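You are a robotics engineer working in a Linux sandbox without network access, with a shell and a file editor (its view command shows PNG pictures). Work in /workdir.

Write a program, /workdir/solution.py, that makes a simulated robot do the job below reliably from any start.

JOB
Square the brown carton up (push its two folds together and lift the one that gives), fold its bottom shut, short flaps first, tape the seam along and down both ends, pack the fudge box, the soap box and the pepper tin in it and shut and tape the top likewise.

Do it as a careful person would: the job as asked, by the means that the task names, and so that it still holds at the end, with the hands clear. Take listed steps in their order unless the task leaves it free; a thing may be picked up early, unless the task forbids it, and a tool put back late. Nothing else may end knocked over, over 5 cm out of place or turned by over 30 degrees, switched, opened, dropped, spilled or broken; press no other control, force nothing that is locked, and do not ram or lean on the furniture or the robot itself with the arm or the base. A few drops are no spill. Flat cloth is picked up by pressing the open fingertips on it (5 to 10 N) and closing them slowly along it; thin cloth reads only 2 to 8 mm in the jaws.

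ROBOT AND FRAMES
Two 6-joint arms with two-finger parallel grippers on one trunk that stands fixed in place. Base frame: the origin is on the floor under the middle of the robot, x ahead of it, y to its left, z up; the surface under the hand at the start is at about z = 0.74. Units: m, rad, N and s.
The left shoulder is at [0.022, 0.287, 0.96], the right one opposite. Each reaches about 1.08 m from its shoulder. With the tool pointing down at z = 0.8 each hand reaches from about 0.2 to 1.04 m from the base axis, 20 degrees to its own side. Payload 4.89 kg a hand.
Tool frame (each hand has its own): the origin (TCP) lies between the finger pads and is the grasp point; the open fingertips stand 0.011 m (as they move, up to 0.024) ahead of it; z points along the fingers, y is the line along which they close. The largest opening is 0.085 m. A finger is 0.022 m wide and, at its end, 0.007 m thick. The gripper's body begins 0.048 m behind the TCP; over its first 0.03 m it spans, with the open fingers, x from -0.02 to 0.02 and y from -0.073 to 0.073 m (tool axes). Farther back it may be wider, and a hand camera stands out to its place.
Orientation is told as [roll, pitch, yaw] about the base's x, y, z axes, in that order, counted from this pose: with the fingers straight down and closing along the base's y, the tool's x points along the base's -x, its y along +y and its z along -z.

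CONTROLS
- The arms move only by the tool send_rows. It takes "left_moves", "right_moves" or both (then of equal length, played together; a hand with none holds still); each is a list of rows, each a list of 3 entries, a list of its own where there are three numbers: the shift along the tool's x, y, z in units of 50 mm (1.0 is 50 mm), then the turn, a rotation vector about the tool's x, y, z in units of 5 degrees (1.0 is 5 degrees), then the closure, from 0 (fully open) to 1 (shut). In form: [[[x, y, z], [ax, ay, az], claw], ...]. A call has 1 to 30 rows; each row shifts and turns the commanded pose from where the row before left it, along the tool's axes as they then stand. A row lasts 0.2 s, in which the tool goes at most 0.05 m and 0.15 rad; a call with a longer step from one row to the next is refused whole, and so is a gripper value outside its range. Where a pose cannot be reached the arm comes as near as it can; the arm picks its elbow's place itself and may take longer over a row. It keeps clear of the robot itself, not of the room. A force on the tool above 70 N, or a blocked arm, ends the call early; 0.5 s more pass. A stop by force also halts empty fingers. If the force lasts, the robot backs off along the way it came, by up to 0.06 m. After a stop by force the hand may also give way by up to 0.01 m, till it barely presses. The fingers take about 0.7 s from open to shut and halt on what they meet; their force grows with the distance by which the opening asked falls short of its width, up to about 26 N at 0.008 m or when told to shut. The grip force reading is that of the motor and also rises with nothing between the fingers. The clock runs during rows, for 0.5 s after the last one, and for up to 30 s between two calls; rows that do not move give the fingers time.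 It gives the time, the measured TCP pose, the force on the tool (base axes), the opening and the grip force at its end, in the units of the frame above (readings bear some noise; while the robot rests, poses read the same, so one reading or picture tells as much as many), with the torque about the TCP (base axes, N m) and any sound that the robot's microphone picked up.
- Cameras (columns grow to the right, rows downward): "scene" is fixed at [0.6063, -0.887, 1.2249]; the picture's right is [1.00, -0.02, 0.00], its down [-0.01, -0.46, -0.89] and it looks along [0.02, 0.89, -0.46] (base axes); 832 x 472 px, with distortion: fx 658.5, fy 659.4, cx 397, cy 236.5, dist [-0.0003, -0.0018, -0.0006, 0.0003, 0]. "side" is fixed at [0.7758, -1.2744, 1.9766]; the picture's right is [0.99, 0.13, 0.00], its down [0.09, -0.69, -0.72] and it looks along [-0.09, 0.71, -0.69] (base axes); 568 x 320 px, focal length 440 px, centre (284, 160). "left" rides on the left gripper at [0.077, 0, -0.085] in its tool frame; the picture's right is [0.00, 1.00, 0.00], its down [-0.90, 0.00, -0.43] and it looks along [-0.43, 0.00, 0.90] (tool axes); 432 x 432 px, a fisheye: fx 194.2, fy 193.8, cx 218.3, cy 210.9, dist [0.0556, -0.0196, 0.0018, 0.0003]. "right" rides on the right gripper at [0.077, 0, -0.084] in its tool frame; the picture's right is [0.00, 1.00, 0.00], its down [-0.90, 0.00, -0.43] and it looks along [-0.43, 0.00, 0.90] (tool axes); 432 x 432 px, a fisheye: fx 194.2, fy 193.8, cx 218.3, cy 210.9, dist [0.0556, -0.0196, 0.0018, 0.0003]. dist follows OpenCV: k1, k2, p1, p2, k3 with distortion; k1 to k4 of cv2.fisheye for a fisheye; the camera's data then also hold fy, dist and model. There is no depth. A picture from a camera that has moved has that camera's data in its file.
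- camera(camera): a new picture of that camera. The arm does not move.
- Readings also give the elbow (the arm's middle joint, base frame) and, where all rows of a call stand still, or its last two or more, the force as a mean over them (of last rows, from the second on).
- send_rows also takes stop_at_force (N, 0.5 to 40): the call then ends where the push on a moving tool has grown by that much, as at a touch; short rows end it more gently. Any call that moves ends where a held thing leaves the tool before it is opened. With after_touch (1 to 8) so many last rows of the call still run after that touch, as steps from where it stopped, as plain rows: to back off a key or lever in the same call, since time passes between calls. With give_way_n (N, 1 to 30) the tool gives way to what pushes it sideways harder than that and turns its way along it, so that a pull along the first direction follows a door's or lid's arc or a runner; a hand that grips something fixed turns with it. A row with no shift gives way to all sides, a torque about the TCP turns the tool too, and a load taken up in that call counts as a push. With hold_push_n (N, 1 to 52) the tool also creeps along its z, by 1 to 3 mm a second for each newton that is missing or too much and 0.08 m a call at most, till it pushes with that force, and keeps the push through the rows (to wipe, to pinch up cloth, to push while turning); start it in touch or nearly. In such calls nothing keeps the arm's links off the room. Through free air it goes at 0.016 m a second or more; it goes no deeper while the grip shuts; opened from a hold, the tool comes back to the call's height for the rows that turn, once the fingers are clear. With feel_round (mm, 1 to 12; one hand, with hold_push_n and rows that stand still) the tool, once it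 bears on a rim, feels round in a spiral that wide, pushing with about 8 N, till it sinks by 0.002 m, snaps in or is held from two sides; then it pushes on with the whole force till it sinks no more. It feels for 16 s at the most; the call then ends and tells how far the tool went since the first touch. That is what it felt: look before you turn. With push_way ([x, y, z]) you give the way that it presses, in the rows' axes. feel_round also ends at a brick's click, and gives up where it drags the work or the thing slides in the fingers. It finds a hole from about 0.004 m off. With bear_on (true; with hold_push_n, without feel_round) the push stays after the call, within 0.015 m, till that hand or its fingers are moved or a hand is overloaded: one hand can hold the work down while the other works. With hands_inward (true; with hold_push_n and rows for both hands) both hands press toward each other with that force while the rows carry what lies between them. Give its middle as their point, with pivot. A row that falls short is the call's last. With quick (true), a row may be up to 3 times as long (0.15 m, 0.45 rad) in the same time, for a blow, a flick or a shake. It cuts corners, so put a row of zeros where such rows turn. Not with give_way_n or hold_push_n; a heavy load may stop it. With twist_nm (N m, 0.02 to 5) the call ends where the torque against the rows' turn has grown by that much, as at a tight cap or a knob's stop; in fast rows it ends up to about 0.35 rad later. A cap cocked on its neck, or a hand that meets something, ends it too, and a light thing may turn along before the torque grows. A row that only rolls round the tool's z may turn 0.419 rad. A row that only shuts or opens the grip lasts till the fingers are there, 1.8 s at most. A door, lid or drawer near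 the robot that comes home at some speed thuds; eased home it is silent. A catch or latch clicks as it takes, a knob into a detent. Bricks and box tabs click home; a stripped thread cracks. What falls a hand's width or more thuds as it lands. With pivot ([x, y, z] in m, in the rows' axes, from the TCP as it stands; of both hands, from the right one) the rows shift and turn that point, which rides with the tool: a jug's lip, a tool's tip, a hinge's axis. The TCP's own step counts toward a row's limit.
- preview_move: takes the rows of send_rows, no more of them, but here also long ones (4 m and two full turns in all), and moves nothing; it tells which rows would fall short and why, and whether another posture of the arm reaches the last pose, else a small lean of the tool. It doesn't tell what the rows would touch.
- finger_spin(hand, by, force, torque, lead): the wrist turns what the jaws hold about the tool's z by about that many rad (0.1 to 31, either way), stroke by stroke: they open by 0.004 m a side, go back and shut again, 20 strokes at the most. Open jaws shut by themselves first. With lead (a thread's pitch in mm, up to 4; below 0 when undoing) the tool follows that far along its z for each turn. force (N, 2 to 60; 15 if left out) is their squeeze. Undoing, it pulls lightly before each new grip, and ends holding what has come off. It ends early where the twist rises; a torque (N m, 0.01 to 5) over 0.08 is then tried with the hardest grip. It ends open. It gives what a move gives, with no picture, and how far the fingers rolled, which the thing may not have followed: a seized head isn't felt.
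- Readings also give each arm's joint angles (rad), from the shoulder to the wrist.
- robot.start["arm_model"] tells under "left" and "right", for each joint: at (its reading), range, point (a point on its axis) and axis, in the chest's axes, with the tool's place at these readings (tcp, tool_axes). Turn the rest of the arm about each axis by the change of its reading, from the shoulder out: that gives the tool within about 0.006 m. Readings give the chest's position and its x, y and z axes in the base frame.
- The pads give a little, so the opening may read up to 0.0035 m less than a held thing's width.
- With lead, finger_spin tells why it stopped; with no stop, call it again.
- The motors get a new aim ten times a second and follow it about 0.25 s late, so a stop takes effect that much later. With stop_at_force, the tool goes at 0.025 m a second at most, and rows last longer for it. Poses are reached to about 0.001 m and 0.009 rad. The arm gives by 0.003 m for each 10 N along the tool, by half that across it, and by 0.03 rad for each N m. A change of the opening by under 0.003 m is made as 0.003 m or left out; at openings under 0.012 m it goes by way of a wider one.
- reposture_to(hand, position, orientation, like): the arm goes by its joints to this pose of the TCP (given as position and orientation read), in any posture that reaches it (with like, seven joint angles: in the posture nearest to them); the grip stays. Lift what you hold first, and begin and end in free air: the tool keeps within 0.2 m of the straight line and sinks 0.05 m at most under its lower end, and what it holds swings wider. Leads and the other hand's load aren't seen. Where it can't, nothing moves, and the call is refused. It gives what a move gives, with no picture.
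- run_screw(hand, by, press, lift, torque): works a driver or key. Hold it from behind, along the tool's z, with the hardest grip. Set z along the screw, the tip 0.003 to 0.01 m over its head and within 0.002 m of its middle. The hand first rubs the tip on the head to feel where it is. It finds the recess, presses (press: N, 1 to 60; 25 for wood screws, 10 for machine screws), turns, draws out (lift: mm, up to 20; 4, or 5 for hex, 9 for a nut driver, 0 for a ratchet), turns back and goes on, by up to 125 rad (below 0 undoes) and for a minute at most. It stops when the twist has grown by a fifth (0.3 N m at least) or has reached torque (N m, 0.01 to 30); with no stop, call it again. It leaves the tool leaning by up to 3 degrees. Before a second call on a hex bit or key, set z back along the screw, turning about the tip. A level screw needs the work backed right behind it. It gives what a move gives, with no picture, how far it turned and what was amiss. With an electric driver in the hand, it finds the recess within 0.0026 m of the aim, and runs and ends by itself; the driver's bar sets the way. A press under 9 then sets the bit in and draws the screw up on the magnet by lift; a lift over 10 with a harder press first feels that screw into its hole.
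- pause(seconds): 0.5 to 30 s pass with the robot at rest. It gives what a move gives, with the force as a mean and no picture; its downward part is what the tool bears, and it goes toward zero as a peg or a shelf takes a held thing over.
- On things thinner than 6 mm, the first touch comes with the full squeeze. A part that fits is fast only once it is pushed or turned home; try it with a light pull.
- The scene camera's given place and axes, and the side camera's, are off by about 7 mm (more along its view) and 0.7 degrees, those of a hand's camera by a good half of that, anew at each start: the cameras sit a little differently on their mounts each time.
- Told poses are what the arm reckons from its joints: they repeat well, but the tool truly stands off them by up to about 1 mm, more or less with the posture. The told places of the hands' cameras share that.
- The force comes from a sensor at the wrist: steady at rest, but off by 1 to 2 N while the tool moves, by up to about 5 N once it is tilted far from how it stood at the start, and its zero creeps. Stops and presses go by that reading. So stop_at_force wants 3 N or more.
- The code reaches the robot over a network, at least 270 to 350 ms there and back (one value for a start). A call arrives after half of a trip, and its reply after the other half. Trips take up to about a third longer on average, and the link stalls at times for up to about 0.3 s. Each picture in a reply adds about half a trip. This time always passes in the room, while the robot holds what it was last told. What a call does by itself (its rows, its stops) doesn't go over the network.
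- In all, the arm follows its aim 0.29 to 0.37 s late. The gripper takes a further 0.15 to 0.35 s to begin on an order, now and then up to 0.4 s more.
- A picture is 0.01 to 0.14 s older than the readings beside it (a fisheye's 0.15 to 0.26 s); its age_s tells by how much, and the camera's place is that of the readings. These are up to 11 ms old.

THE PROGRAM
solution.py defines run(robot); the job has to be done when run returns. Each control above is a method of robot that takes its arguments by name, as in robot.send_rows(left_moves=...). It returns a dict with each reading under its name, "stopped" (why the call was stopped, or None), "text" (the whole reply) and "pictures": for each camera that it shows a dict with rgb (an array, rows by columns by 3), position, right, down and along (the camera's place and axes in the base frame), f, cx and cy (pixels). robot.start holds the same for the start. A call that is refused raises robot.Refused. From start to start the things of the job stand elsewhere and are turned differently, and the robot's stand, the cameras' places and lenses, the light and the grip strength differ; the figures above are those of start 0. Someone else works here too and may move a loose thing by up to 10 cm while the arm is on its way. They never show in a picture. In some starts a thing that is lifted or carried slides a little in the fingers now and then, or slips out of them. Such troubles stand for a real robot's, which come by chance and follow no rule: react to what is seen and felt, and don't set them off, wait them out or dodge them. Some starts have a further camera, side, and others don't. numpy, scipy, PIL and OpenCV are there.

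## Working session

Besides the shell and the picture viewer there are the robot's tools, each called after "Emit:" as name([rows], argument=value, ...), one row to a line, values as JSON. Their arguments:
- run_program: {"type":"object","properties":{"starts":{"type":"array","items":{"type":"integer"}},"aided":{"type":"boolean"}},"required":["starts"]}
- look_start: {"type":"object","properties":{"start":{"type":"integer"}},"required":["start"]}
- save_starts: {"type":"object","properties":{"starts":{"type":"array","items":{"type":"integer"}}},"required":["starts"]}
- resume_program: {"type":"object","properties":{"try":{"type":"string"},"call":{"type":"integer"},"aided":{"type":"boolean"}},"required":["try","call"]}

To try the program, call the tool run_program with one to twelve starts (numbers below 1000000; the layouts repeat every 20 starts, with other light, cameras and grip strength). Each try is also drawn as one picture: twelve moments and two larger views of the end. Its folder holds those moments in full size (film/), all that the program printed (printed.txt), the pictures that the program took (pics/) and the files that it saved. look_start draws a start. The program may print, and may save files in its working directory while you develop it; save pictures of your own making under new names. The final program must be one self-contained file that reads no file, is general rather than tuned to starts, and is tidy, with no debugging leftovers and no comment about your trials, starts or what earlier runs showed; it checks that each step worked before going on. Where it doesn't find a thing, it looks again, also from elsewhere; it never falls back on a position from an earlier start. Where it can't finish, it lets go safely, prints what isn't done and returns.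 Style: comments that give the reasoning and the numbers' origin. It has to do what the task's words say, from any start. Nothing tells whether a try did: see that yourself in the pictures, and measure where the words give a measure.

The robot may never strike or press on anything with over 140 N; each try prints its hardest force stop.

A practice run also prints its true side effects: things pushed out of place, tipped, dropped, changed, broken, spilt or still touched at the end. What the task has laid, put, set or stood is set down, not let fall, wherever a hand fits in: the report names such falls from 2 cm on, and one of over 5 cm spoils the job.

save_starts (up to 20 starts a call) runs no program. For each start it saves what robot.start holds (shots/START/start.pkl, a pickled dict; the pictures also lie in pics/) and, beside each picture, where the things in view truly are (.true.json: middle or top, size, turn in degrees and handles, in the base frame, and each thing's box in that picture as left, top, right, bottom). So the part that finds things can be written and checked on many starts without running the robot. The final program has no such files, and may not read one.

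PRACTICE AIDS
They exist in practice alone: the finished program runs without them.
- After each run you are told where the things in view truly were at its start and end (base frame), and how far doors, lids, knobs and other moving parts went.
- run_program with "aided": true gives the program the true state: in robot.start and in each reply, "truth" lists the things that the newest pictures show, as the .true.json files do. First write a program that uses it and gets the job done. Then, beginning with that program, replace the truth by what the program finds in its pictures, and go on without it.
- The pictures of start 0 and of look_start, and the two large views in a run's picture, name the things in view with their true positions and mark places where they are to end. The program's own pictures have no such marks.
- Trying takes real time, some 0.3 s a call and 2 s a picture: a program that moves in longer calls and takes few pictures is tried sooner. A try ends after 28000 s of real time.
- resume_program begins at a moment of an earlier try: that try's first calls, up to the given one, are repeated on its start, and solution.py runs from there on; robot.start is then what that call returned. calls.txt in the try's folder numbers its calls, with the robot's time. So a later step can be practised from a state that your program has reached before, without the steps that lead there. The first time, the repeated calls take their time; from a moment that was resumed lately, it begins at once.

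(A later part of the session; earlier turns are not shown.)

```bash
cd /workdir && sed -n 360,700p src/f_job.py; cat src/z_debug.py; cat build.sh ed.py lg.sh
```

```text
        arms, level = self.arms, self.state.level
        self.approach_carton(lambda place: on_short_flaps(place, level + 0.08, -25))
        arms.go(step=0.02, **on_short_flaps(self.carton, level, -25))
        require(not self.sweep_flaps(on_short_flaps, -25, 152, touch=18), 'a short flap is blocked')
        arms.rest(8)
        self.sweep_flaps(on_short_flaps, 152, 100)
        arms.go(step=0.015, **on_short_flaps(self.carton, level + 0.01, 70))
        arms.go(step=0.025, **on_short_flaps(self.carton, level + 0.13, 60))
        self.expect(self.state._replace(upper=SHORTS_IN), 'the short flaps have not stayed in')

    def fold_long_flaps(self):
        """Held shut for 8 s, they stay near enough for one hand to press both down."""
        arms, level = self.arms, self.state.level
        self.approach_carton(lambda place: on_long_flaps(place, level + 0.075, -15))
        arms.go(step=0.02, **on_long_flaps(self.carton, level, -15))
        if self.sweep_flaps(on_long_flaps, -15, 86, touch=15):
            # They jam on the edges of a short flap that stands over 10 degrees proud.
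            self.free_hands(HANDS)
            self.fold_short_flaps()
            raise Trouble('a long flap is blocked')
        self.sweep_flaps(on_long_flaps, 86, 92)
        arms.rest(8)
        self.sweep_flaps(on_long_flaps, 92, 40)
        arms.go(step=0.025, **on_long_flaps(self.carton, level + 0.09, 20))
        self.expect(self.state._replace(upper=AJAR), 'the long flaps have not stayed in')

    # ---- the tape

    def check_gun(self):
        self.check_slip('right', GUN, (GUN_GRIP[0] + GUN_MID * Z, GUN_GRIP[1]))

    def gun_room(self):
        return self.room.for_handling('tape gun', self.carton, self.state)

    def spy_gun(self):
        def hover(gun):
            return {'right': on_gun(gun, 0.1, self.gun_room().way_to_move_gun(gun, gun)[0]) + (0.4,)}

        self.put_gun_back()
        self.room.gun = self.home_in('tape gun', self.room.gun, self.find_gun, hover)
        if self.gun_home is None:
            self.gun_home = self.room.gun
        return self.room.gun

    def grip_gun(self, gun, grip):
        arms = self.arms
        arms.travel(right=on_gun(gun, 0.1, grip))
        arms.go(step=0.025, right=on_gun(gun, 0.05, grip))
        require(not arms.go(touch=8, step=0.005, right=on_gun(gun, 0, grip)), 'the hand has come down on the tape gun')
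        seen, sure = self.find_gun(self.look(['right']), gun, 0.03)
        require(grip is not GUN_GRIP or sure and norm((seen - gun) * [1, 1, 0.06]) < 0.01,
                'the tape gun is not between the fingers')
        arms.grip('right', grip[2])
        self.slips['right'] = np.zeros(3)
        require(grip[2] < 1 or 0.015 < arms.opening('right') < 0.028, "the tape gun's handle is not in the jaws")

    def release_gun(self):
        arms = self.arms
        arms.grip('right', 0.4)
        del self.slips['right']
        self.gun_way = []
        arms.shift('right', 0.05 * Z, step=0.015)
        arms.shift('right', max(0, TABLE + 0.13 - arms.aim['right'][0][2]) * Z)

    def move_gun(self, gun, goal):
        grip, goal = self.gun_room().way_to_move_gun(gun, goal)
        self.grip_gun(gun, grip)
        self.arms.go(step=0.008, swing=0.06, right=level_way(gun, goal, 0.001, grip))
        self.room.gun = goal
        self.release_gun()

    def take_gun(self):
        """Picks the gun up and turns it nose down."""
        arms, room = self.arms, self.gun_room()
        for _ in range(4):
            gun = self.spy_gun()
            place = room.place_to_raise_gun(gun)
            grip, goal = room.way_to_move_gun(gun, place)
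            if grip is GUN_GRIP and np.allclose(goal[:2], place[:2]):
                break
            self.move_gun(gun, place)
        else:
            raise Trouble('the tape gun cannot be brought within reach')
        zero = arms.force('right')
        self.grip_gun(gun, grip)
        self.gun_way = level_way(gun, place, GUN_LOW)[::1 if norm(place - gun) else 6] + list(standing_up(place))
        arms.go(step=0.012, swing=0.09, right=self.gun_way)
        require((zero - self.zeros()['right'])[2] > 3, 'the tape gun has not come up')
        self.check_gun()

    def put_gun_back(self):
        """Takes the gun back along the way that it came."""
        arms = self.arms
        if self.roller is not None:
            self.leave_seam()
        if 'right' not in self.slips:
            return
        if self.gun_way and arms.opening('right') > 0.012:
            with contextlib.suppress(Trouble):
                self.check_gun()
            way = [self.holding('right', pose) for pose in self.gun_way]
            nearest = np.argmin([apart(arms.aim['right'], pose, 0.1, 0.1) for pose in way])
            arms.go(step=0.025, swing=0.09, right=way[nearest])
            arms.go(step=0.012, swing=0.09, right=way[nearest::-1])
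            arms.shift('right', -2 * GUN_LOW * Z, touch=6, step=0.003)
        self.release_gun()

    def return_gun(self):
        """The gun has to end where it was taken from, also if it has been dropped."""
        for _ in range(4):
            gun = self.spy_gun()
            if norm(gun[:2] - self.gun_home[:2]) < 0.025 and abs(wrap(gun[2] - self.gun_home[2])) < 0.25:
                self.gun_home = None
                return
            self.move_gun(gun, self.gun_home)
        raise Trouble('the tape gun is not in its place')

    def move_roller(self, *way, step=0.005, swing=0.04):
        for self.roller in way:
            pose = self.holding('right', rolling(self.carton, self.state.level, *self.roller))
            self.arms.go(step=step, swing=swing, right=pose)

    def land(self, point, normal, force):
        """Sets the roller on a face. Gives a function that rolls it on through points with that force."""
        normal = np.array(normal, float)
        x = axes(self.carton)[0]
        self.move_roller(np.r_[point[:2] + AIR * normal, point[2]], step=0.01)
        self.check_gun()
        zero, off = self.arms.force('right'), AIR       # off learns by force where the face truly is

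        def roll(*points):
            nonlocal off
            for *axle, nose in points:
                self.move_roller(np.r_[axle + off * normal - force * give(nose) @ normal, nose])
                felt = (self.arms.force('right') - zero) @ np.c_[x, Z]
                off += np.clip(0.7 * (felt @ normal - force) * (normal @ give(nose) @ normal), -0.003, 0.003)
                require(abs(felt @ normal[::-1]) < 6, 'the roller is caught')
            return felt @ normal

        require(any(roll(point) > force - 1.8 for _ in range(10)), 'the roller finds no card')
        return roll

    def lay_tape(self):
        arms, place, level = self.arms, self.carton, self.state.level
        self.land(UP_THE_END[0], (1, 0), 6.5)(*UP_THE_END[1:])
        self.move_roller(*[(x, z, NOSE_START) for x, z in ROUND_THE_EDGE])
        roll = self.land(ONTO_THE_TOP[0], (0, 1), 8)
        roll(*ONTO_THE_TOP[1:])
        # The first 60 mm of tape hold the flaps while the left hand changes sides.
        self.state = self.state._replace(upper=SHUT)
        self.lift_off(['left'])
        arms.go(step=0.02, left=out_of_the_way(place, level))
        roll(ONTO_THE_TOP[-1], *ALONG_THE_TOP)
        arms.go(step=0.02, left=beside_tape(place, level, 0.03))
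        zeros = self.zeros()
        arms.go(step=0.008, left=beside_tape(place, level, 0.003))
        self.press(['left'], 17, zeros)
        self.move_roller(*[(-x, z, NOSE_END) for x, z in ROUND_THE_EDGE[::-1]])
        roll = self.land(DOWN_THE_END[0], (-1, 0), 6.5)
        roll(*DOWN_THE_END[1:])
        # Tipping the gun brings its blade onto the tape, which parts with a snap.
        arms.heard = ''
        for nose in range(NOSE_END - 8, NOSE_CUT - 1, -3):
            roll((-WALL_X, LEG_Z, nose))
            if 'snap' in arms.heard:
                return
        raise Trouble('the tape is not cut')

    def leave_seam(self):
        """From anywhere on the roller's way, the gun goes back over the carton, past the left hand."""
        x, z, nose = self.roller
        out = np.clip(x * 1.25, -0.16, 0.19) if z < TOP_Z - 0.01 else x
        self.move_roller((out, z + 0.015 * (out == x), nose), step=0.006)
        self.lift_off(['left'])
        self.arms.go(step=0.02, left=out_of_the_way(self.carton, self.state.level))
        way = [(out, 0.11, nose)] + [(0, 0.11, 0)] * bool(out < 0) + [(0.19, 0.11, NOSE_START)]
        self.move_roller(*way, step=0.02, swing=0.08)
        self.roller = None
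        self.arms.shift('left', 0.06 * Z)

    def tape(self):
        """The left hand holds the flaps down; the gun rolls up the right end, along and down the left end."""
        arms, level, shut = self.arms, self.state.level, self.state._replace(upper=SHUT)
        self.approach_carton(lambda place: {**self.watching(place), 'left': astride(place, level, 0.12)})
        zeros = self.zeros()
        arms.go(step=0.01, left=astride(self.carton, level, 0.006))
        self.press(['left'], 17, zeros)
        views = self.look()
        (place, score, _), before = (find_carton(state, views, self.carton, 0.008) for state in (shut, self.state))
        require(score >= before[1], 'the flaps are not shut under the hand')
        self.carton = place
        self.attempt(self.take_gun, hands=['right'], tries=6)
        self.press(['left'], 17, zeros)
        self.move_roller((0.19, max(LEG_Z, 0.057 - level), NOSE_START), step=0.02, swing=0.08)
        self.check_gun()
        self.lay_tape()
        self.attempt(self.return_gun, hands=['right'], tries=6)
        views = self.watch_carton(aside=90)
        self.carton = find_carton(shut, views, self.carton, 0.12)[0]
        require(min(taped_shares(views, self.carton, level)) > 0.8, 'the tape does not cover the seam and both ends')

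    # ---- packing

    def find_goods(self, name, views, near, reach):
        """Looks on the board, on the table and in the carton, and notes what the thing stands on."""
        spots = around(near, reach, 0, 0.005)
        for other, place in self.room.goods.items():
            if other != name:
                spots = spots[norm(spots[:, :2] - place[:2]) > 0.05]
        spots[:, 2] = BOARD * within(self.room.board, BOARD_HALF, spots)
        spots[within(self.carton, [HALF_LENGTH, HALF_WIDTH], spots), 2] = FLOOR
        spots[within(self.carton, [0.045, HALF_WIDTH], spots), 2] = PACKING[name][1]
        place, score, foot = find_goods(name, views, spots)
        place[2] = near[2] + wrap(place[2] - near[2], np.pi) * (name != 'pepper tin')
        if score > SURE:
            self.room.goods[name], self.feet[name] = place, foot
        return place, score > SURE

    def check_goods(self, name, view):
        # Under the hand the goods are as dark as the gripper, but nothing hides them down to its palm.
        view.clear[:int(view.picture['cy'] + 115)] = 1
        self.check_slip('left', goods_shape(name, 0, True), on_goods(name, np.zeros(3), -TABLE), view)

    def pick(self, name):
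        arms, room = self.arms, self.room

        def way(place):
            return room.for_handling(name, self.carton, self.state).way_to_pick(name, place, self.feet[name])

        def hover(place):
            return {'left': on_goods(name, way(place)[0], 0.13) + (0,)}

        def find(views, near, reach):
            return self.find_goods(name, views, near, reach)

        arms.travel(left=shifted(hover(room.goods[name])['left'], (CARRY_HEIGHT - 0.13) * Z))
        place, aside = way(self.home_in(name, room.goods[name], find, hover))
        foot = self.feet[name]
        arms.travel(step=0.025, left=on_goods(name, place, foot + 0.055, aside))
        require(not arms.go(touch=6, step=0.005, left=on_goods(name, place, foot, aside)),
                f'the hand has come down on the {name}')
        arms.grip('left', 1)
        self.load, self.slips['left'], room.goods[name] = name, np.zeros(3), place
        require(abs(arms.opening('left') - GOODS[name][1][1]) < 0.006, f'the {name} is not in the jaws')
        arms.shift('left', 0.03 * Z, step=0.01)
        arms.go(step=0.025, left=on_goods(name, place, CARRY_HEIGHT))

    def set_down(self, place, foot):
        """Lowers the held goods till they stand, and lets go."""
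        arms, name = self.arms, self.load

        def at(height):
            return self.holding('left', on_goods(name, place, height))

        touched = arms.go(touch=5, step=0.005, left=at(foot + 0.012)) or arms.go(touch=4, step=0.002, left=at(foot - 0.015))
        # It may have slid down in the fingers by as much as the pads reach over it.
        require(touched and arms.aim['left'][0][2] - at(foot)[0][2] < 0.02, f'the {name} has not come to stand')
        arms.grip('left', 0)
        self.load, self.room.goods[name], self.feet[name] = None, place, foot
        arms.go(step=0.02, left=on_goods(name, place, CARRY_HEIGHT))

    def put_goods_back(self):
        arms, name = self.arms, self.load
        if name and arms.opening('left') > 0.02:
            place = self.room.goods[name]
            arms.travel(step=0.03, swing=0.1, left=on_goods(name, place, CARRY_HEIGHT))
            self.set_down(place, self.feet[name])
        self.load = None

    def pack(self, name):
        def over(place):
            return on_goods(name, packed(name, place), CARRY_HEIGHT)

        self.approach_carton(lambda place: {**self.watching(place), 'left': over(place) + (0,)})
        self.pick(name)
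        self.arms.travel(step=0.03, swing=0.1, left=over(self.carton))
        # The goods fill the left camera's picture, so the right one tells whether the carton is still there.
        left, right = self.look()
        place, sure = self.find_carton([right], self.carton, 0.12)
        require(not sure or norm((place - self.carton) * [1, 1, 0.15]) < 0.025, 'the carton has been moved')
        self.check_goods(name, left)
        require(abs(self.slips['left'][2]) < 0.12, f'the {name} has turned in the fingers')
        goal = packed(name, self.carton)
        self.set_down(goal, PACKING[name][1])
        views = self.look()
        self.carton = self.find_carton(views, self.carton, 0.12)[0]
        place, sure = self.find_goods(name, views[:1], goal, 0.04)
        # The short flaps pass the stack with 11 mm to spare; across the carton there is more room.
        along, across, _ = np.abs(to_own(packed(name, self.carton), spot(place)))
        across += GOODS[name][1][0] / 2 * abs(place[2] - goal[2])
        require(sure and across < 0.01 and along < 0.016, f'the {name} is not in its place')
        del self.room.goods[name]

    # ---- the whole

    def shut_and_tape(self):
        for step in (self.make_room, self.fold_short_flaps, self.fold_long_flaps):
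            self.attempt(step)
        self.attempt(self.tape, tries=3)

    def close_bottom(self):
        self.attempt(self.stand_on, OPEN)
        self.shut_and_tape()

    def stand_upright(self):
        self.attempt(self.stand_on, SHUT)
        self.attempt(self.make_room)

    def stages(self):
        """What is to be done, in its order."""
        return [('finding the things', lambda: self.attempt(self.survey)),
                ('squaring the carton up', lambda: self.attempt(self.square_up)),
                ('shutting and taping its bottom', self.close_bottom),
                ('standing it on its bottom', self.stand_upright),
                *[(f'packing the {name}', lambda name=name: self.attempt(self.pack, name, tries=6))
                  for name in PACKING],
                ('shutting and taping its top', self.shut_and_tape)]


def run(robot):
    job = Job(robot)
    stages = job.stages()
    try:
        while stages:
            stages[0][1]()
            del stages[0]
        print('The carton is packed and taped shut.')
    except Trouble as trouble:
        job.free_hands(HANDS)
        print(f'Stopped, because {trouble}. Not done: {", ".join(name for name, _ in stages)}.')


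# ---- development only
import time as _time, traceback as _tb, inspect as _inspect, pickle as _pickle, builtins as _b
np.set_printoptions(precision=3, suppress=True, linewidth=250)
_log = open('log.txt', 'w', buffering=1); _T = {}; _J = [None]; _seen = []
def _where():
    return '<'.join(f.function for f in _inspect.stack(0)[2:] if 'self' in f.frame.f_locals and isinstance(f.frame.f_locals['self'], Job) and f.function[0] not in '_<' and f.function not in ('f', 'attempt', 'shut_and_tape', 'home_in', 'approach_carton', 'close_bottom', 'stand_upright', 'stand_on', 'find'))[:40]
def log(*a): _b.print('%4.0f' % _J[0].arms.reply['clock'], _J[0].robot.n, *a, file=_log)
def print(*a): log('PRINT', *a); _b.print(*a)
def _angles():
    return ' '.join(sorted(''.join(w[0] for w in k.split()[2:]).replace('b', 'B', k.split()[2] == 'back') + '%.0f' % v['now'] for k, v in _T.items() if 'now' in v and abs(v['now']) > 1.9 and abs(v['now'] - 90) > 1.9))
def _true(name, job):
    try:
        if name == 'carton':
            a, b = (np.array(_T['brown carton %s wall' % s]['centre']) for s in ('left', 'right'))
            return np.r_[(a + b)[:2] / 2, np.arctan2(*(b - a)[1::-1])]
        t = _T[{'flat': 'brown carton', 'gun': 'red tape gun'}.get(name, name)]
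        p = np.r_[t['centre'][:2], rad(t['yaw'])]
        return moved(p, 0.085) if name == 'flat' else p
    except KeyError: return np.full(3, np.nan)
def _err(p, t, period=np.pi):
    e = np.r_[to_own(t, spot(p))[:2] * 1e3, deg(wrap(p[2] - t[2], period))]
    return '-' if np.isnan(e[0]) else '[%.0f %.0f %.1f]' % tuple(e)
class _Robot:
    def __init__(s, r): s.r = r; s.start = r.start; s.Refused = r.Refused; s.n = 0; s.note(r.start)
    def note(s, reply):
        for t in reply.get('truth', []): _T[t['name']] = t
    def __getattr__(s, name):
        def call(**k):
            s.n += 1; reply = getattr(s.r, name)(**k); s.note(reply)
            odd = [l[:130] for l in reply['text'].split('\n') if name != 'camera' and l and not l.startswith(('clock', 'left_', 'right_', 'stops so far', 'hardest press', 'chest', 'left joints', 'right joints')) and l.replace('heard:', '').replace('rip', '').strip(' ,;')]
            odd = [o if 'as much as was asked' not in o and 'push on' not in o else 'touch' for o in odd]
            if odd: log('  !', _where(), odd)
            return reply
        return call
_search, _calibrate, _fit, _skew, _taped, _fc, _slip = search, calibrate, fit, find_skew, taped_shares, find_carton, Job.check_slip
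_last = [None]
def _rec(name, near, found, extra=None):
    j = _J[0]; _seen.append((j.robot.n, name, _where(), near, found, _true(name, j), *j.state, j.mounts, j.wood, extra)); _pickle.dump(_seen, open('seen.pkl', 'wb'))
def search(*a, **k):
    _last[0] = r = _search(*a, **k); return r
def fit(*a, **k):
    _last[0] = r = _fit(*a, **k); return r
def calibrate(v):
    r = _calibrate(v); log('mount', (r[0] * 1e3).round(1), r[1:]); return r
def find_skew(v, near):
    r = _skew(v, near); log('skew', r[1], '%.2f' % r[2], 'moved', _err(r[0], near), 'err', _err(r[0], _true('carton', 0)), _angles()); _rec('carton', near, r[0]); return r
def taped_shares(v, place, level):
    r = list(_taped(v, place, level)); log('taped', np.round(r, 2)); _rec('taped', place, place); return r
def find_carton(state, v, near, reach):
    r = _fc(state, v, near, reach); log(_where(), 'carton %.2f/%d' % r[1:], *(['moved', _err(r[0], near), 'err', _err(r[0], _true('carton', 0)), _angles()] if state == _J[0].state else ['(old)']))
    if state == _J[0].state: _rec('carton', near, r[0])
    return r
def _check_slip(self, hand, shape, grip, view=None):
    try: _slip(self, hand, shape, grip, view)
    finally:
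        n = self.load if hand == 'left' else 'red tape gun'; t = ''
        if n in _T:
            p, r = self.arms.pose(hand); c = np.array([0, 0, GOODS[n][1][2] / 2 if hand == 'left' else GUN_MID])
            t = 'true dz dx', ((r.T @ (_T[n]['centre'] - p) - grip[1].T @ (c - grip[0])) * 1e3)[[2, 0, 1]].round(0)
        log(_where(), 'slip %.2f/%d' % _last[0][1:], (_last[0][0] * [1e3, 1e3, 57.3]).round(1), *t); _rec('slip ' + n, _last[0][0], _last[0][0], self.arms.pose(hand))
Job.check_slip = _check_slip
_fg = find_goods; _best = []
def find_goods(*a, **k):
    r = _fg(*a, **k); _best.append(r[1]); return r
def _wrap_find(fn, name):
    def f(self, *a, **k):
        _best.clear(); r = fn(self, *a, **k); n = a[0] if name == 'goods' else name
        log(_where(), n, np.round(_best, 2) if _best else '%.2f/%d' % _last[0][1:], r[1], self.feet.get(n, ''), 'moved', _err(r[0], a[-2]), 'err', _err(r[0], _true(n, self))); _rec(n, a[-2], r[0], self.feet.get(n))
        return r
    return f
for _n in ('flat', 'gun', 'goods'): setattr(Job, 'find_' + _n, _wrap_find(getattr(Job, 'find_' + _n), _n))
_mr = Job.move_roller
def _logged_roller(self, *way, **k):
    _mr(self, *way, **k); F = np.array([*axes(self.carton), Z])
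    p, r = self.arms.pose('right'); s = self.slips['right']; p, r = p + r @ [s[1], 0, s[0]], r @ turn(s[2] * EY)
    roller = to_own(self.carton, p + r @ GUN_GRIP[1].T @ (ROLLER - GUN_GRIP[0])) - self.state.level * Z
    log('   roll', '%.0f %.0f n%d' % (way[-1][0] * 1e3, way[-1][1] * 1e3, way[-1][2]), 'at', (roller * 1e3).round(0), 'F', (F @ self.arms.force('right') + 5.7 * Z).round(1), 'FL', (F @ self.arms.force('left')).round(0), self.arms.reply['text'].count('rip'))
Job.move_roller = _logged_roller
def _step(name):
    fn = getattr(Job, name)
    def f(self, *a, **k):
        if name != 'put_gun_back' or 'right' in self.slips: log('>>', name, *[x for x in a if isinstance(x, str)])
        _pickle.dump({k: (v.__dict__ if k == 'room' and v else tuple(v) if k == 'state' else v) for k, v in self.__dict__.items() if k not in ('robot', 'arms')} | {'aim': self.arms.aim, 'closure': self.arms.closure}, open('state_%d.pkl' % self.robot.n, 'wb'))
        r = fn(self, *a, **k)
        if name == 'survey':
            log('  survey', *[_err(p, _true(n, self)) for n, p in (('flat', self.flat), ('gun', self.room.gun), *self.room.goods.items())], np.round(_best, 2), 'depth %.2f' % self.room.depth)
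        return r
    f.__name__ = name; setattr(Job, name, f)
for _n in ('survey', 'square_up', 'turn_over', 'move_carton', 'fold_short_flaps', 'fold_long_flaps', 'tape', 'take_gun', 'move_gun', 'put_gun_back', 'pack'): _step(_n)
def run(robot):
    job = _J[0] = Job(_Robot(robot))
    try:
        if RESUME:
            st = _pickle.load(open(RESUME[0], 'rb')); job.arms.aim, job.arms.closure = st.pop('aim'), st.pop('closure')
            room = Room(None); room.__dict__.update(st.pop('room')); job.__dict__.update(st, room=room); job.state = State(*job.state); job.robot.n = int(RESUME[0].split('_')[-1][:-4])
            exec(RESUME[1], globals(), {'self': job, 'S': [s for _, s in job.stages()]})
        else:
            for _, stage in job.stages(): stage()
        log('DONE'); _b.print('DONE')
    except Exception as e:
        log('FAILED', repr(e), '' if isinstance(e, Trouble) else _tb.format_exc()[-900:]); _b.print('FAILED', repr(e))
#!/bin/bash
# build.sh [state.pkl 'code']  -> dev solution
cd /workdir; cat src/[a-f]_*.py src/z_debug.py > solution.py
if [ -n "$1" ]; then printf 'RESUME = ("/workdir/%s", """%s""")\n' "$1" "$2" >> solution.py; else echo 'RESUME = None' >> solution.py; fi
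python3 -c "import ast;ast.parse(open('solution.py').read())"
def sub(p,a,b,n=1):
    s=open(p).read(); assert s.count(a)>=1,(p,a); assert n==0 or s.count(a)==n,(p,a,s.count(a)); open(p,'w').write(s.replace(a,b))
def cut(p,a,b,new):
    "replace from the start of a up to the start of b (None: the end)"
    s=open(p).read(); i=s.index(a); j=s.index(b,i+1) if b else len(s); open(p,'w').write(s[:i]+new+s[j:])
A,B,C,D,E,F,ZD=['/workdir/src/'+f for f in('a_geometry.py','b_motion.py','c_vision.py','d_things.py','e_poses.py','f_job.py','z_debug.py')]
#!/bin/bash
# lg.sh run from count
grep -v "roll \|'touch'\]$\|(old)" runs/$1/log.txt | sed 's/<return_gun<tape//; s/<lay_tape<tape//; s/; the commanded pose.*//; s/the held thing left the tool/LEFT/' | cut -c1-${4:-140} | tail -n +${2:-1} | head -${3:-40}
```

```bash
cd /workdir && diff src_032/d_things.py src/d_things.py; diff src_032/e_poses.py src/e_poses.py; diff src_032/f_job.py src/f_job.py; cat t35.py; cat vt.py; cat exp1.txt; ls runs | tail -30
```

```text
25,28c25,59
< # The tape gun lies on its side, x from the handle to the nose.
< GUN = Shape(ring(rectangle(0.125, 0.019, 0.044, -0.0865, -0.0165)) * 2 + ring(circle(0.037, 0.054, 0.038, 0.01))
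<             + ring(circle(0.053, 0.053, 0.038, 0.01)) + ring(circle(0.012, 0.054, 0.1415, -0.0495)[::2]))
< GUN_RED = np.vstack([grid(np.arange(-0.14, -0.03, 0.015), [-0.0165], [0.044]), circle(0.025, 0.054, 0.038, 0.01)[::2]])
---
> # The tape gun, hub up: x from the handle to the nose, z from its side plate to its red hub.
> GUN_MID = 0.029     # half its width
> HANDLE, HUB, ROLLER = np.array([[-0.0865, -0.0165, 0], [0.038, 0.01, 0], [0.1415, -0.0495, 0]])
> GUN = Shape(ring(rectangle(0.125, 0.019, 0.044, *HANDLE[:2])) * 2 + ring(circle(0.037, 0.054, *HUB[:2]))
>             + ring(circle(0.053, 0.053, *HUB[:2])) + ring(circle(0.012, 0.054, *ROLLER[:2])[::2]))
> GUN_PLATE = np.array([(x, y, -GUN_MID) for x, y in ((-0.039, -0.033), (0.05, -0.039), (0.142, -0.058), (0.145, -0.04),
>                                                     (0.068, 0.025), (-0.039, 0.024))])
> GUN_HULL = np.vstack([points for z in (-GUN_MID, GUN_MID) for points in (
>     circle(0.053, z, *HUB[:2]), circle(0.014, z, *ROLLER[:2]), rectangle(0.125, 0.019, z / 2, *HANDLE[:2]))])
> # How it may lie after a fall: rolled about its handle, and with its nose raised, by so many degrees.
> HUB_UP, HUB_DOWN, ON_RIM, ON_BACK = LIES = (0, 0), (180, 0), (-90, 21.6), (90, 7.4)
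> 
> 
> def lying(lie, points):
>     """Points of the gun, given from the middle of its width, in the axes of its place."""
>     def turned(points):
>         return (points - HANDLE) @ (turn(-rad(lie[1]) * EY) @ turn(rad(lie[0]) * EX)).T + HANDLE
> 
>     return turned(np.array(points, float)) - turned(GUN_HULL)[:, 2].min() * Z
> 
> 
> def prism(lower, upper):
>     return [[a, b, d, c] for (a, b), (c, d) in zip(ring(lower), ring(upper))]
> 
> 
> def gun_shape(lie):
>     if lie == HUB_UP:
>         return GUN
>     handle = [rectangle(0.125, 0.019, z, *HANDLE[:2]) for z in (-0.015, 0.015)]
>     rims, hubs = ([circle(radius, z, *HUB[:2]) for z in (-0.024, 0.024)] for radius in (0.053, 0.037))
>     edges = [edge for outline in handle * 2 + rims + hubs + [GUN_PLATE] for edge in ring(outline)]
>     faces = (handle + prism(*handle) + prism(rims[0][::2], rims[1][::2]) + [rim[k::4] for rim in rims for k in (0, 2)]
>              + [rectangle(0.11, 0.06, -GUN_MID, 0.016, -0.006)])
>     return Shape(lying(lie, edges), faces=lying(lie, faces))
> 
74,80c105,125
< def find_gun(views, spots):
<     """spots are places where its red hub may be."""
<     spots = spots[np.argsort(-share('red', views, spots, circle(0.025, 0.054)[::2]))[:150]]
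<     places = np.array([moved((x, y, yaw), -0.038, -0.01) for x, y, _ in spots for yaw in span(np.pi, 0.06)])
<     red = share('red', views, places, GUN_RED)
<     likely = np.argsort(-red)[:800]
<     return search(GUN, views, places[likely], 0.5 * red[likely])
---
> def find_gun(views, spots, lies=(HUB_UP,)):
>     """spots are places where the middle of its red handle may be. Gives its place, score and lie."""
>     found = []
>     for lie in lies:
>         handle = lying(lie, HANDLE + np.outer(span(0.052, 0.013), EX))
>         near = spots[np.argsort(-share('red', views, spots, circle(0.006, handle[4, 2])[::4]))[:500]]
>         yaws = np.outer(span(np.pi, 0.06), Z)
>         places = (to_base(yaws, -HANDLE) * [1, 1, 0] + yaws + near[:, None] * [1, 1, 0]).reshape(-1, 3)
>         # What shows of the roll from above: its hub and face, the part beside the plate, or its rim.
>         face = circle(0.045, 0.024 * np.cos(rad(lie[0])), *HUB[:2])
>         roll = lying(lie, face[2:7] if lie == HUB_DOWN else face)
>         roll = roll[roll[:, 2] > 0.045]
>         red = np.vstack([handle] + [lying(lie, circle(0.025, 0.025, *HUB[:2])[::2])] * (lie == HUB_UP))
> 
>         def bonus(places):
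>             return 0.5 * share('red', views, places, red) + 0.2 * share('orange', views, places, roll)
> 
>         places = places[np.argsort(-bonus(places))[:800]]
>         place, score, _ = search(gun_shape(lie), views, places, bonus(places))
>         found.append((score + bonus(place), place, score, lie))
>     return max(found, key=lambda f: f[0])[1:]
90d134
<     sides = [[a, b, d, c] for (a, b), (c, d) in zip(ring(top), ring(bottom))]
92c136
<                  [top] + sides, piece=0.02)
---
>                  [top] + prism(top, bottom), piece=0.02)
139d138
< GUN_MID = 0.029
146d144
< ROLLER = np.array([0.1415, -0.0495, 0])
149,150d146
< GUN_HULL = np.vstack([points for w in (-GUN_MID, GUN_MID) for points in (
<     circle(0.053, w, 0.038, 0.01), circle(0.014, w, *ROLLER[:2]), rectangle(0.125, 0.019, w / 2, -0.0865, -0.0165))])
from vt import *
import collections as C
def test(run,ns=None,every=1,show=None):
  R=[r for r in seen(run) if r['name']=='gun' and (ns is None or ns[0]<=r['n']<=ns[1])][::every]
  for r in R:
    V=views(r); t=time.time()
    spots=around(moved(r['near'],*HANDLE[:2]),0.3,0,0.006)
    F=[find_gun(V,spots,(l,)) for l in LIES]; b=find_gun(V,spots,LIES)
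    print(run[:3],run[9:],r['n'],'h%.2f'%(V[0].eye[2]-TABLE),np.round([f[1] for f in F],2),b[2],err(b[0],r['true']),'%.1fs'%((time.time()-t)/2))
    if show is not None: show.append(draw(V[0],[(gun_shape(b[2]),b[0])],1)[:300])
if __name__=='__main__':
    S=[]
    test('032_start7',(473,488),1,S); test('029_start17',(501,510),1,S); test('026_start8',(346,349),1,S); test('032_start112',(120,200)); test('031_start17',(420,540))
    sheet(S[:2]+S[4:5]+S[-3:],3)
# offline helpers for vision tests
import pickle,json,glob,time,sys,numpy as np,cv2
from PIL import Image
G={}
for f in sorted(glob.glob('/workdir/src/[a-e]_*.py')): exec(compile(open(f).read(),f,'exec'),globals())
np.set_printoptions(precision=3,suppress=True,linewidth=200)
def start(k):
    S=pickle.load(open(f'/workdir/shots/{k}/start.pkl','rb')); T={}
    for f in glob.glob(f'/workdir/shots/{k}/pics/*.true.json'):
        for t in json.load(open(f))['things']: T[t['name']]=t
    return S,T,[View(S['pictures'][h]) for h in HANDS]
def pic(f):
    p=json.load(open(f.replace('.png','.json'))); p['rgb']=np.array(Image.open(f).convert('RGB')); return View(p)
def tp(t): return np.r_[t['centre'][:2],rad(t['yaw'])]
def err(p,t,period=2*np.pi): return np.r_[(p-t)[:2]*1e3,deg(wrap(p[2]-t[2],period))].round(1)
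def draw(view,items,s=2,mask=False):
    im=np.array(view.picture['rgb'])
    if mask: im[view.clear<.5]=im[view.clear<.5]//2+np.array([0,0,70],np.uint8)
    im=cv2.resize(im,None,fx=s,fy=s,interpolation=cv2.INTER_CUBIC)
    for shape,place in items:
        seen=shape.seen_from(to_own(place,view.eye)); m,a,n=shape.lay(view,place,seen)
        for p,d in zip(m,a): cv2.line(im,tuple(np.int32(((p-d*.6+.5)*s-.5)*16)),tuple(np.int32(((p+d*.6+.5)*s-.5)*16)),(0,255,0),1,cv2.LINE_AA,4)
    return im
def sheet(ims,cols,f='/workdir/v/a.png'):
    ims=list(ims); ims+=[ims[0]*0]*(-len(ims)%cols)
    Image.fromarray(np.vstack([np.hstack(ims[i:i+cols]) for i in range(0,len(ims),cols)])).save(f)
def flatview(v,p,z,xr,yr,res,xs=(),ys=()):
    X,Y=np.meshgrid(np.arange(xr[0],xr[1],res),np.arange(yr[1],yr[0],-res))
    P=to_base(p,np.stack([X,Y,X*0+z],-1)); im=sample(np.array(v.picture['rgb']),v.pixels(P)).copy()
    for x in xs: im[::5,int((x-xr[0])/res)]=(0,255,255)
    for y in ys: im[int((yr[1]-y)/res),::5]=(0,255,255)
    return im
def layout(k):
    l=pickle.load(open('/workdir/v/layouts.pkl','rb'))[k]; r=Room(l['table'],l['free']); r.gun=l['gun']; r.goods={n:l[n] for n in GOODS}
    r.board=np.r_[l['soap box'][:2],l['fudge box'][2]]; return r,l
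def seen(run):
    """records of a dev run: dict(n,name,where,near,found,true,upper,lower,lying,views)"""
    run=glob.glob('/workdir/runs/'+run+'*')[0]; R=pickle.load(open(run+'/seen.pkl','rb'))
    calls=[l.split() for l in open(run+'/calls.txt')]; cams=[int(c[0]) for c in calls if c[3]=='camera']
    pics=[f for f in sorted(glob.glob(run+'/pics/*.png'),key=lambda f:int(f.split('/')[-1].split('_')[0])) if not f.split('/')[-1].startswith('000_')]
    cams=cams[len(cams)-len(pics):]; out=[]
    for n,name,where,near,found,true,upper,lower,lying,mounts,wood,*extra in R:
        fs=[]; k=n
        while k in cams: fs.insert(0,pics[cams.index(k)]); k-=1
        out.append(dict(n=n,name=name,where=where,near=near,found=found,true=true,upper=upper,lower=lower,lying=lying,files=fs,extra=extra and extra[0],state=State(upper,lower,lying),mounts=mounts,wood=wood))
    return out
def views(rec):
    V=[]
    for f in rec['files']:
        v=pic(f); v.remount(rec['mounts']['left' if 'left' in f.split('/')[-1] else 'right']); v.wood=rec['wood']; V.append(v)
    return V
_S=pickle.load(open('/workdir/shots/13/start.pkl','rb'))
def pose_of(v):
    """tool pose from a hand picture's told camera"""
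    h='left'; a=_S['pictures'][h]; R0=np.diag([-1.,1,-1]); M=np.array([a[k] for k in('right','down','along')])@R0; off=R0.T@(np.array(a['position'])-_S[h+'_position'])
    Rr=np.array([v.picture[k] for k in ('right','down','along')]).T@M
    return np.array(v.picture['position'])-Rr@off,Rr
arms = self.arms
def tell(tag, x):
    arms.rest(); self.robot.camera(camera='scene')
    log(tag, 'FR', (np.array([x, Z]) @ arms.force('right')).round(1), 'FL', (np.array([x, Z]) @ arms.force('left')).round(1), _angles(), 'base', (to_own(flat, np.array(_T['brown carton']['centre'])) * 1e3).round(1))
self.slide_flat()
flat = self.flat = self.home_in('flat carton', self.flat, self.find_flat, lambda flat: at_folds(flat, 0.012, 0.12), 0.016)
globals().update(flat=flat, arms=arms, self=self)
x = axes(flat)[0]
arms.go(step=0.025, **at_folds(flat, 0.012, 0.07))
arms.go(touch=6, step=0.005, **at_folds(flat, 0.012))
arms.go(step=0.003, **at_folds(flat, 0.004)); tell('free', x)
arms.go(touch=5, step=0.002, **at_folds(flat, -0.006)); tell('touch', x)
left, right = arms.aim['left'], arms.aim['right']
log('tips', to_own(flat, left[0]) * 1e3, to_own(flat, right[0]) * 1e3)
arms.shift('right', -0.026 * x, step=0.003); tell('squeezed', x)
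self.sweep_fold(right, x, 3, 45); tell(45, x)
arms.go(step=0.01, left=leaning_back(left, x)); tell('leant', x)
self.sweep_fold(right, x, 45, 66); tell(66, x)
self.sweep_fold(right, x, 66, 87); tell(87, x)
arms.shift('left', 0.02 * Z - 0.015 * x, step=0.005); tell('left off', x)
arms.shift('left', 0.2 * Z - 0.05 * x); tell('left up', x)
for a in (87, 99, 111, 123): self.sweep_fold(right, x, a, a + 12); tell(a + 12, x)
026_start13
026_start17
026_start6
026_start7
026_start8
027_start7
028_start13
029_start1
029_start17
029_start2
029_start3
029_start4
029_start5
029_start6
029_start7
030_start17
031_start17
032_start100
032_start109
032_start110
032_start112
032_start114
032_start115
032_start116
032_start118
032_start119
032_start5
032_start6
032_start7
033_start110
```

```bash
cd /workdir && cat mock.py; cat t24.py
```

```text
# dry run of the job's moves over the layouts: reach and clearances only
import sys,glob,pickle,time,inspect,numpy as np
for f in sorted(glob.glob('/workdir/src/[a-f]_*.py')): exec(compile(open(f).read(),f,'exec'),globals())
np.set_printoptions(precision=3,suppress=True,linewidth=200)
def require(c,m):
    if not c and ('room' in m or 'reach' in m): print('   REQUIRE',m,where())
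    if not c and 'meet' in m: print('   MEET',where())
    if not c and 'reach' in m: raise Trouble(m)
def where():
    st=[(f.function,f.lineno) for f in inspect.stack(0) if f.filename.endswith('f_job.py') and f.function not in('<lambda>','<genexpr>','work','shut_and_tape','attempt','move_roller','roll','go','sweep','sweep_flaps')]
    return '<'.join('%s:%d'%s for s in st[:3])
def fingers2(p,R,c):
    o=.0425*(1-c)+.004
    return np.array([np.r_[p+R@[0,s*(o+e),z],r] for s in(-1,1) for z,e,r in((.008,0,.009),(-.012,.003,.011),(-.032,.008,.013))]+[np.r_[p+R@[-.038,0,-.1],.018]])
class Robot:
    class Refused(Exception): pass
    def __init__(s,k):
        s.start=pickle.load(open(f'/workdir/shots/{k}/start.pkl','rb')); s.r=dict(s.start); s.t=0; s.rep={}; s.n=0
        a=Arms(s); s.P={h:a.pose(h) for h in HANDS}; s.c={h:0 for h in HANDS}; s.q={h:joints(h,s.P[h]) for h in HANDS}
    def note(s,kind,v,lim):
        if v<lim:
            key=(s.w,kind,s.job.state.lower if s.job.carton is not None else None)
            if key not in s.rep or v<s.rep[key]: s.rep[key]=v
    def pause(s,seconds): s.t+=seconds+.35; s.n+=1; return s.r
    def send_rows(s,stop_at_force=None,**k):
        s.w=where(); j=s.job; s.n+=1; s.t+=.85
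        for i in range(len(list(k.values())[0])):
            dt=.2
            for h in HANDS:
                if h+'_moves' not in k: continue
                d,w,c=k[h+'_moves'][i]; d=np.array(d)*.05; w=rad(np.array(w)*5)
                assert norm(d)<=.05 and norm(w)<=.15,(s.w,d,w)
                if stop_at_force: dt=max(dt,norm(d)/.025)
                p,R=s.P[h]; s.P[h]=(p+R@d,R@turn(w)); s.c[h]=c; q=joints(h,s.P[h])
                if q is None: s.note(h+' unreachable',-1,0)
                else:
                    s.note(h+' jump',.35-abs(q-s.q[h]).max(),0); s.q[h]=q
                    s.note(h+' joint',.1*min(q[2]-.2,(q-JOINT_MIN).min(),(JOINT_MAX-q).min()),.003)
            s.t+=dt
            B={h:balls(h,s.q[h]) for h in HANDS}; F={h:fingers2(*s.P[h],s.c[h]) for h in HANDS}
            if 'right' in j.slips: F['right']=np.vstack([F['right'],gun_balls(s.P['right'])])
            s.note('arms',gap(B['left'],B['right']),.03); s.note('fingers-arm',min(gap(F['left'],B['right']),gap(B['left'],F['right']),gap(F['left'],F['right'])),.012)
            room=s.room
            for h in HANDS:
                if h+'_moves' not in k: continue
                g=room.gap_to_fixed(B[h])
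                if g<.008: i=int(np.argmin([room.gap_to_fixed(b[None]) for b in B[h]])); s.note(h+' fixed ball %d'%i,g,.008); s.last=to_own(room.table,B[h][i,:3]).round(2)
                s.note(h+' loose',room.gap_to_loose(B[h],'right' not in j.slips and 'gun' not in s.w),.0)
                if 'gun' not in s.w and not any(t in s.w for t in ('pack','pick')): s.note(h+' fing loose',room.gap_to_loose(F[h],'right' not in j.slips),.004)
                if j.carton is not None and any(t in s.w.split('<')[0] for t in('home_in','put_gun','spy_gun','pack','pick','set_down','take_gun','grip_gun','release_gun')):
                    hw=.136 if j.state.lying else HALF_WIDTH
                    body=np.vstack([B[h],F[h]])
                    if any(t in s.w for t in('pack','pick')):
                        T=j.state.top; bl=[([a*HALF_LENGTH-.002,-hw,0],[a*HALF_LENGTH+.002,hw,T]) for a in(-1,1)]+[([-HALF_LENGTH,a*(hw-.002)-.002,0],[HALF_LENGTH,a*(hw-.002)+.002,T]) for a in(-1,1)]
                        s.note(h+' walls',gap_to_blocks(body,j.carton,bl),.006)
                    else: s.note(h+' carton',gap_to_blocks(body,j.carton,[([-HALF_LENGTH,-hw,0],[HALF_LENGTH,hw,j.state.top])]),.015)
        for h in HANDS:
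            s.r[h+'_position']=s.P[h][0]; s.r[h+'_orientation']=Rotation.from_matrix(s.P[h][1]@np.diag([-1.,1,-1])).as_euler('xyz')
        s.r['right_opening']=.022; s.r['left_opening']=.055
        return s.r
def fit(shape,views,place): return place,1,1
def find_carton(st,v,near,reach): return near,1,1
SURE=0
def taped_shares(*a): return [1]
class Dry(Job):
    def look(s,hands=HANDS): s.robot.t+=.85+.5*len(hands); s.robot.n+=1+len(hands); return [0,0]
    def survey(s):
        l=s.l; s.robot.room=s.room=r=Room(l['table'],l['free']); r.gun=l['gun']; r.goods={n:l[n] for n in GOODS}; r.board=np.r_[l['soap box'][:2],l['fudge box'][2]]; s.flat=l['flat']
        for poses in r.surveying(): s.arms.travel(**poses)
    def find_flat(s,v,near,reach): return near,True
    def check_slip(s,*a): pass
    def check_goods(s,*a): pass
    def expect(s,state,c): s.state=state; s.watch_carton()
    def true_up(s): s.watch_carton()
    def release_carton(s):
        if s.clamped: s.clamped=False; x=unit((s.arms.aim['right'][0]-s.arms.aim['left'][0])*[1,1,0]); s.arms.go(**{h:shifted(s.arms.aim[h],-.012*Z+.03*SIDE[h]*x) for h in HANDS})
    find_gun=find_carton=find_flat
    def find_goods(s,n,v,near,*a): return near,True
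    def press(s,hands,force,zeros): s.arms.go(**{h:shifted(s.arms.aim[h],-.008*Z) for h in hands}); s.robot.t+=4
    def land(s,point,normal,force):
        def roll(*pts):
            for p in pts: s.move_roller(p)
            if pts[0][2]<45 and normal[0]<0: s.arms.heard='snap'
        roll(point); return roll
    def check_grip(s): pass
    def check_skew(s): return 0
if __name__=='__main__':
    L=pickle.load(open('/workdir/v/layouts.pkl','rb'))
    for k in map(int,sys.argv[1:] or range(20)):
        t0=time.time(); R=Robot(k); j=R.job=Dry(R); j.l=L[k]; n=[0]
        c0=j.carry
        def carry(*a): n[0]+=1; c0(*a)
        j.carry=carry
        try: [st() for _,st in j.stages()]
        except Trouble as e: print('   TROUBLE',e)
        print('^' if 0 else '',k,'%.0fs carries %d cpu %.0f'%(R.t,n[0],time.time()-t0))
        seen={}
        for (w,kind,lo),v in R.rep.items():
            key=(w.split(':')[0],kind,lo)
            if key not in seen or v<seen[key][1]: seen[key]=(w,v)
        for (_,kind,lo),(w,v) in seen.items(): print('    %s %s %s %.0f'%(w,{OPEN:'B',SHUT:'T',None:''}[lo],kind,v*1e3))
from vt import *
import collections
res=collections.Counter()
for k in range(20):
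    r,l=layout(k); c=r.work_place(OPEN); R=r.for_handling('tape gun',c,State(AJAR,OPEN,False)); out=[]
    for dx,dy,dyaw in ((.02,-.04,60),(.04,-.03,90),(0,0,30),(.07,.07,0),(-.1,0,0),(0,-.1,0),(-.05,0,-60),(-.03,-.05,140),(-.03,0,-120)):
        g=moved(r.gun,dx,dy,rad(dyaw)); n=0; ok=False
        for n in range(4):
            p=R.place_to_raise_gun(g); grip,goal=R.way_to_move_gun(g,p)
            m=min(R.way_margins('right',[on_gun(g,.1,grip),*level_way(g,goal,0,grip),on_gun(goal,.1,grip)]))
            if m<-.005: break
            if grip is GUN_GRIP and np.allclose(goal[:2],p[:2]): ok=True; break
            g=goal
        out.append(str(n) if ok else 'X%d'%n)
    print(k,*out,end=' | ')
```

```bash
cd /workdir && for r in runs/026* runs/029* runs/032*; do echo "$r: $(grep -h 'PRINT\|FAILED' $r/log.txt | sed 's/PRINT //; s/, try / /' | cut -c6-62 | head -4 | tr '\n' '|')"; done; grep -n -A14 "roll -136 -12 n58" runs/032_start119/log.txt | tail -22 | cut -c1-150
```

```text
runs/026_start11: 15 survey 1: the fudge box is not found|336 pack 1: the soap box has not come to stand|
runs/026_start13: 288 pack 1: the soap box has not come to stand|303 pack 2: the hand has come down on the soap box|330 pack 3: the soap box is not in its place|350 pack 4: the soap box has not come to stand|
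runs/026_start17: 39 square up 1: a hand has come down on something|295 pack 1: a place is out of reach|302 pack 2: a place is out of reach|309 pack 3: a place is out of reach|
runs/026_start6: 228 tape 1: the tape does not cover the seam and both end|343 tape 2: the tape does not cover the seam and both end|453 tape 3: the tape does not cover the seam and both end|456 FAILED Trouble('the tape does not cover the seam and |
runs/026_start7: 84 fold long flaps 1: what the hand held has left it|271 turn over 1: the carton has not turned over|274 turn over 2: a place is out of reach|277 turn over 3: a place is out of reach|
runs/026_start8: 129 tape 1: what the hand held has left it|162 take gun 1: a place is out of reach|195 take gun 2: the tape gun is not found|222 take gun 3: a place is out of reach|
runs/029_start1: 25 square up 1: a hand has come down on something|294 pack 1: the soap box is not in the jaws|
runs/029_start17: 149 take gun 1: what the hand held has left it|236 return gun 1: what the hand held has left it|245 return gun 2: a place is out of reach|251 return gun 3: a place is out of reach|
runs/029_start2: 285 pack 1: the fudge box is not in its place|301 pack 2: the carton is not found|323 pack 3: the carton is not found|534 tape 1: the tape does not cover the seam and both end|
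runs/029_start3: 472 tape 1: the tape does not cover the seam and both end|499 take gun 1: what the hand held has left it|504 take gun 2: a place is out of reach|511 take gun 3: a place is out of reach|
runs/029_start4: 471 tape 1: the tape does not cover the seam and both end|584 tape 2: the tape does not cover the seam and both end|621 tape 3: what the hand holds is not seen in it|628 FAILED Trouble('what the hand holds is not seen in it|
runs/029_start5: 285 pack 1: the carton is not found|307 pack 2: the carton is not found|329 pack 3: the carton is not found|351 pack 4: the carton is not found|
runs/029_start6: 242 stand on 1: a move ended early (out of reach)|245 stand on 2: a place is out of reach|248 stand on 3: a place is out of reach|251 stand on 4: a place is out of reach|
runs/029_start7: 199 tape 1: the tape does not cover the seam and both end|226 take gun 1: what the hand held has left it|331 tape 2: the tape does not cover the seam and both end|426 return gun 1: what the hand held has left it|
runs/032_start100: 234 stand on 1: the carton has not turned over|
runs/032_start109: 
runs/032_start110: 43 square up 1: the carton has not come up|86 square up 2: the flat carton is not found|129 square up 3: the flat carton is not found|172 square up 4: the flat carton is not found|
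runs/032_start112: 113 take gun 1: what the hand held has left it|155 tape 1: what the hand held has left it|199 take gun 1: a place is out of reach|205 take gun 2: a place is out of reach|
runs/032_start114: 341 pack 1: the pepper tin is not in the jaws|
runs/032_start115: 308 pack 1: what the hand holds is not seen in it|
runs/032_start116: 272 pack 1: what the hand held has left it|338 pack 1: what the hand held has left it|351 pack 2: the hand has come down on the pepper tin|
runs/032_start118: 293 pack 1: what the hand held has left it|318 pack 2: the soap box has not come to stand|347 pack 3: the soap box has turned in the fingers|392 pack 1: the pepper tin is not in the jaws|
runs/032_start119: 337 pack 1: the hand has come down on the pepper tin|491 tape 1: the roller is caught|603 tape 2: the roller is caught|713 tape 3: the roller is caught|
runs/032_start5: 
runs/032_start6: 
runs/032_start7: 464 return gun 1: what the hand held has left it|500 return gun 2: the tape gun is not found|533 return gun 3: the tape gun is not found|566 return gun 4: the tape gun is not found|
```

```bash
cd /workdir && ./lg.sh 032_start110 4 22 170; cat runs/033_start110/log.txt | cut -c1-170 | tail -16
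```

```text
  21 15   survey [0 -3 0.5] [-2 1 -0.4] [-1 -0 57.0] [-6 1 1.2] [-1 0 -0.4] [0.6  0.63 0.64 0.66 0.66 0.61 0.62 0.66 0.32 0.38 0.73 0.64] depth 0.44
  21 15 >> square_up
  38 19 slide_flat<square_up flat 0.46/153 True  moved [-0 3 -0.6] err [-0 -0 -0.1]
  43 23 square_up flat 0.58/80 True  moved [3 -0 0.1] err [2 -1 0.0]
  98 43 skew -25 0.32 moved [10 -47 0.2] err [-9 -46 0.3] Bw151 lw29 rw29
  98 43 PRINT square up, try 1: the carton has not come up
 107 46 >> square_up
 112 50 slide_flat<square_up flat 0.25/150 False  moved [-64 63 -0.0] err [-5 64 0.0]
 118 54 slide_flat<square_up flat 0.24/183 False  moved [131 -35 0.6] err [191 -33 0.7]
 124 58 slide_flat<square_up flat 0.25/152 False  moved [-65 63 -0.0] err [-5 64 0.0]
 131 62 slide_flat<square_up flat 0.28/141 False  moved [-256 -39 -0.1] err [-197 -38 -0.0]
 138 66 slide_flat<square_up flat 0.22/155 False  moved [-63 62 1.2] err [-3 63 1.3]
 145 70 slide_flat<square_up flat 0.27/141 False  moved [-255 -39 0.0] err [-195 -38 0.1]
 153 74 slide_flat<square_up flat 0.25/147 False  moved [125 -36 -0.3] err [185 -35 -0.3]
 159 78 slide_flat<square_up flat 0.21/204 False  moved [94 121 0.1] err [154 122 0.1]
 166 82 slide_flat<square_up flat 0.22/155 False  moved [-63 61 1.0] err [-4 63 1.0]
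 173 86 slide_flat<square_up flat 0.22/204 False  moved [97 125 -2.0] err [157 127 -1.9]
 173 86 PRINT square up, try 2: the flat carton is not found
 182 89 >> square_up
 188 93 slide_flat<square_up flat 0.22/154 False  moved [-63 62 1.1] err [-3 63 1.1]
 194 97 slide_flat<square_up flat 0.22/183 False  moved [132 -35 0.4] err [191 -34 0.5]
 202 101 slide_flat<square_up flat 0.22/155 False  moved [-63 62 1.1] err [-3 63 1.2]
  27 19 slide_flat flat 0.45/153 True  moved [-0 3 -0.5] err [-0 -1 -0.1]
  32 23  flat 0.54/77 True  moved [-1 -0 0.2] err [-1 -1 0.1]
  42 28 free FR [0.1 0.4] FL [-0.4 -0.7] Bw178 lw2 rw2 base [-83.9   0.9   2. ]
  42 29   !  ['touch']
  45 31 touch FR [-0.1  0.4] FL [-0.6 -0.3] Bw178 lw2 rw2 base [-84.6   0.2   2. ]
  45 31 tips [-215.224   -0.274   23.8  ] [216.395  -0.068  24.5  ]
  50 34 squeezed FR [35.9  0.7] FL [-33.    5.6] Bw177 lw3 rw3 base [-95.9  -1.2   2. ]
  55 37 45 FR [4.7 1.8] FL [-5.  -0.8] Bw136 lw44 rw44 base [-84.6   0.2   2. ]
  58 40 leant FR [4.7 1.6] FL [-4.1 -2. ] Bw136 lw44 rw44 base [-84.6   0.2   4. ]
  63 43 66 FR [4.7 6.1] FL [-5.1 -2.3] Bw114 lw66 rw66 base [-84.6   0.2   4. ]
  67 46 87 FR [12.2 12.9] FL [-14.2  -1.3] Bw93 lw87 rw87 base [-83.9  -0.5   5. ]
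  71 49 left off FR [1.4 4.4] FL [ 0.1 -1. ] Bw92 lw88 rw88 base [-84.6   0.2   2. ]
  75 52 left up FR [0.9 2.8] FL [ 0.  -1.3] Bw92 lw88 rw88 base [-85.3  -0.5   2. ]
  78 55 99 FR [0.4 2.1] FL [-0.1 -1.3] Bw81 lw99 rw99 base [-88.2  -0.5   2. ]
  78 56   ! sweep_fold ['right hand out of reach, approached as far as the arm can: row 3 (row 3: the arm would meet the other arm; short by 0.009 m and 0.']
  80 56 FAILED Trouble('a move ended early (out of reach)') 
```

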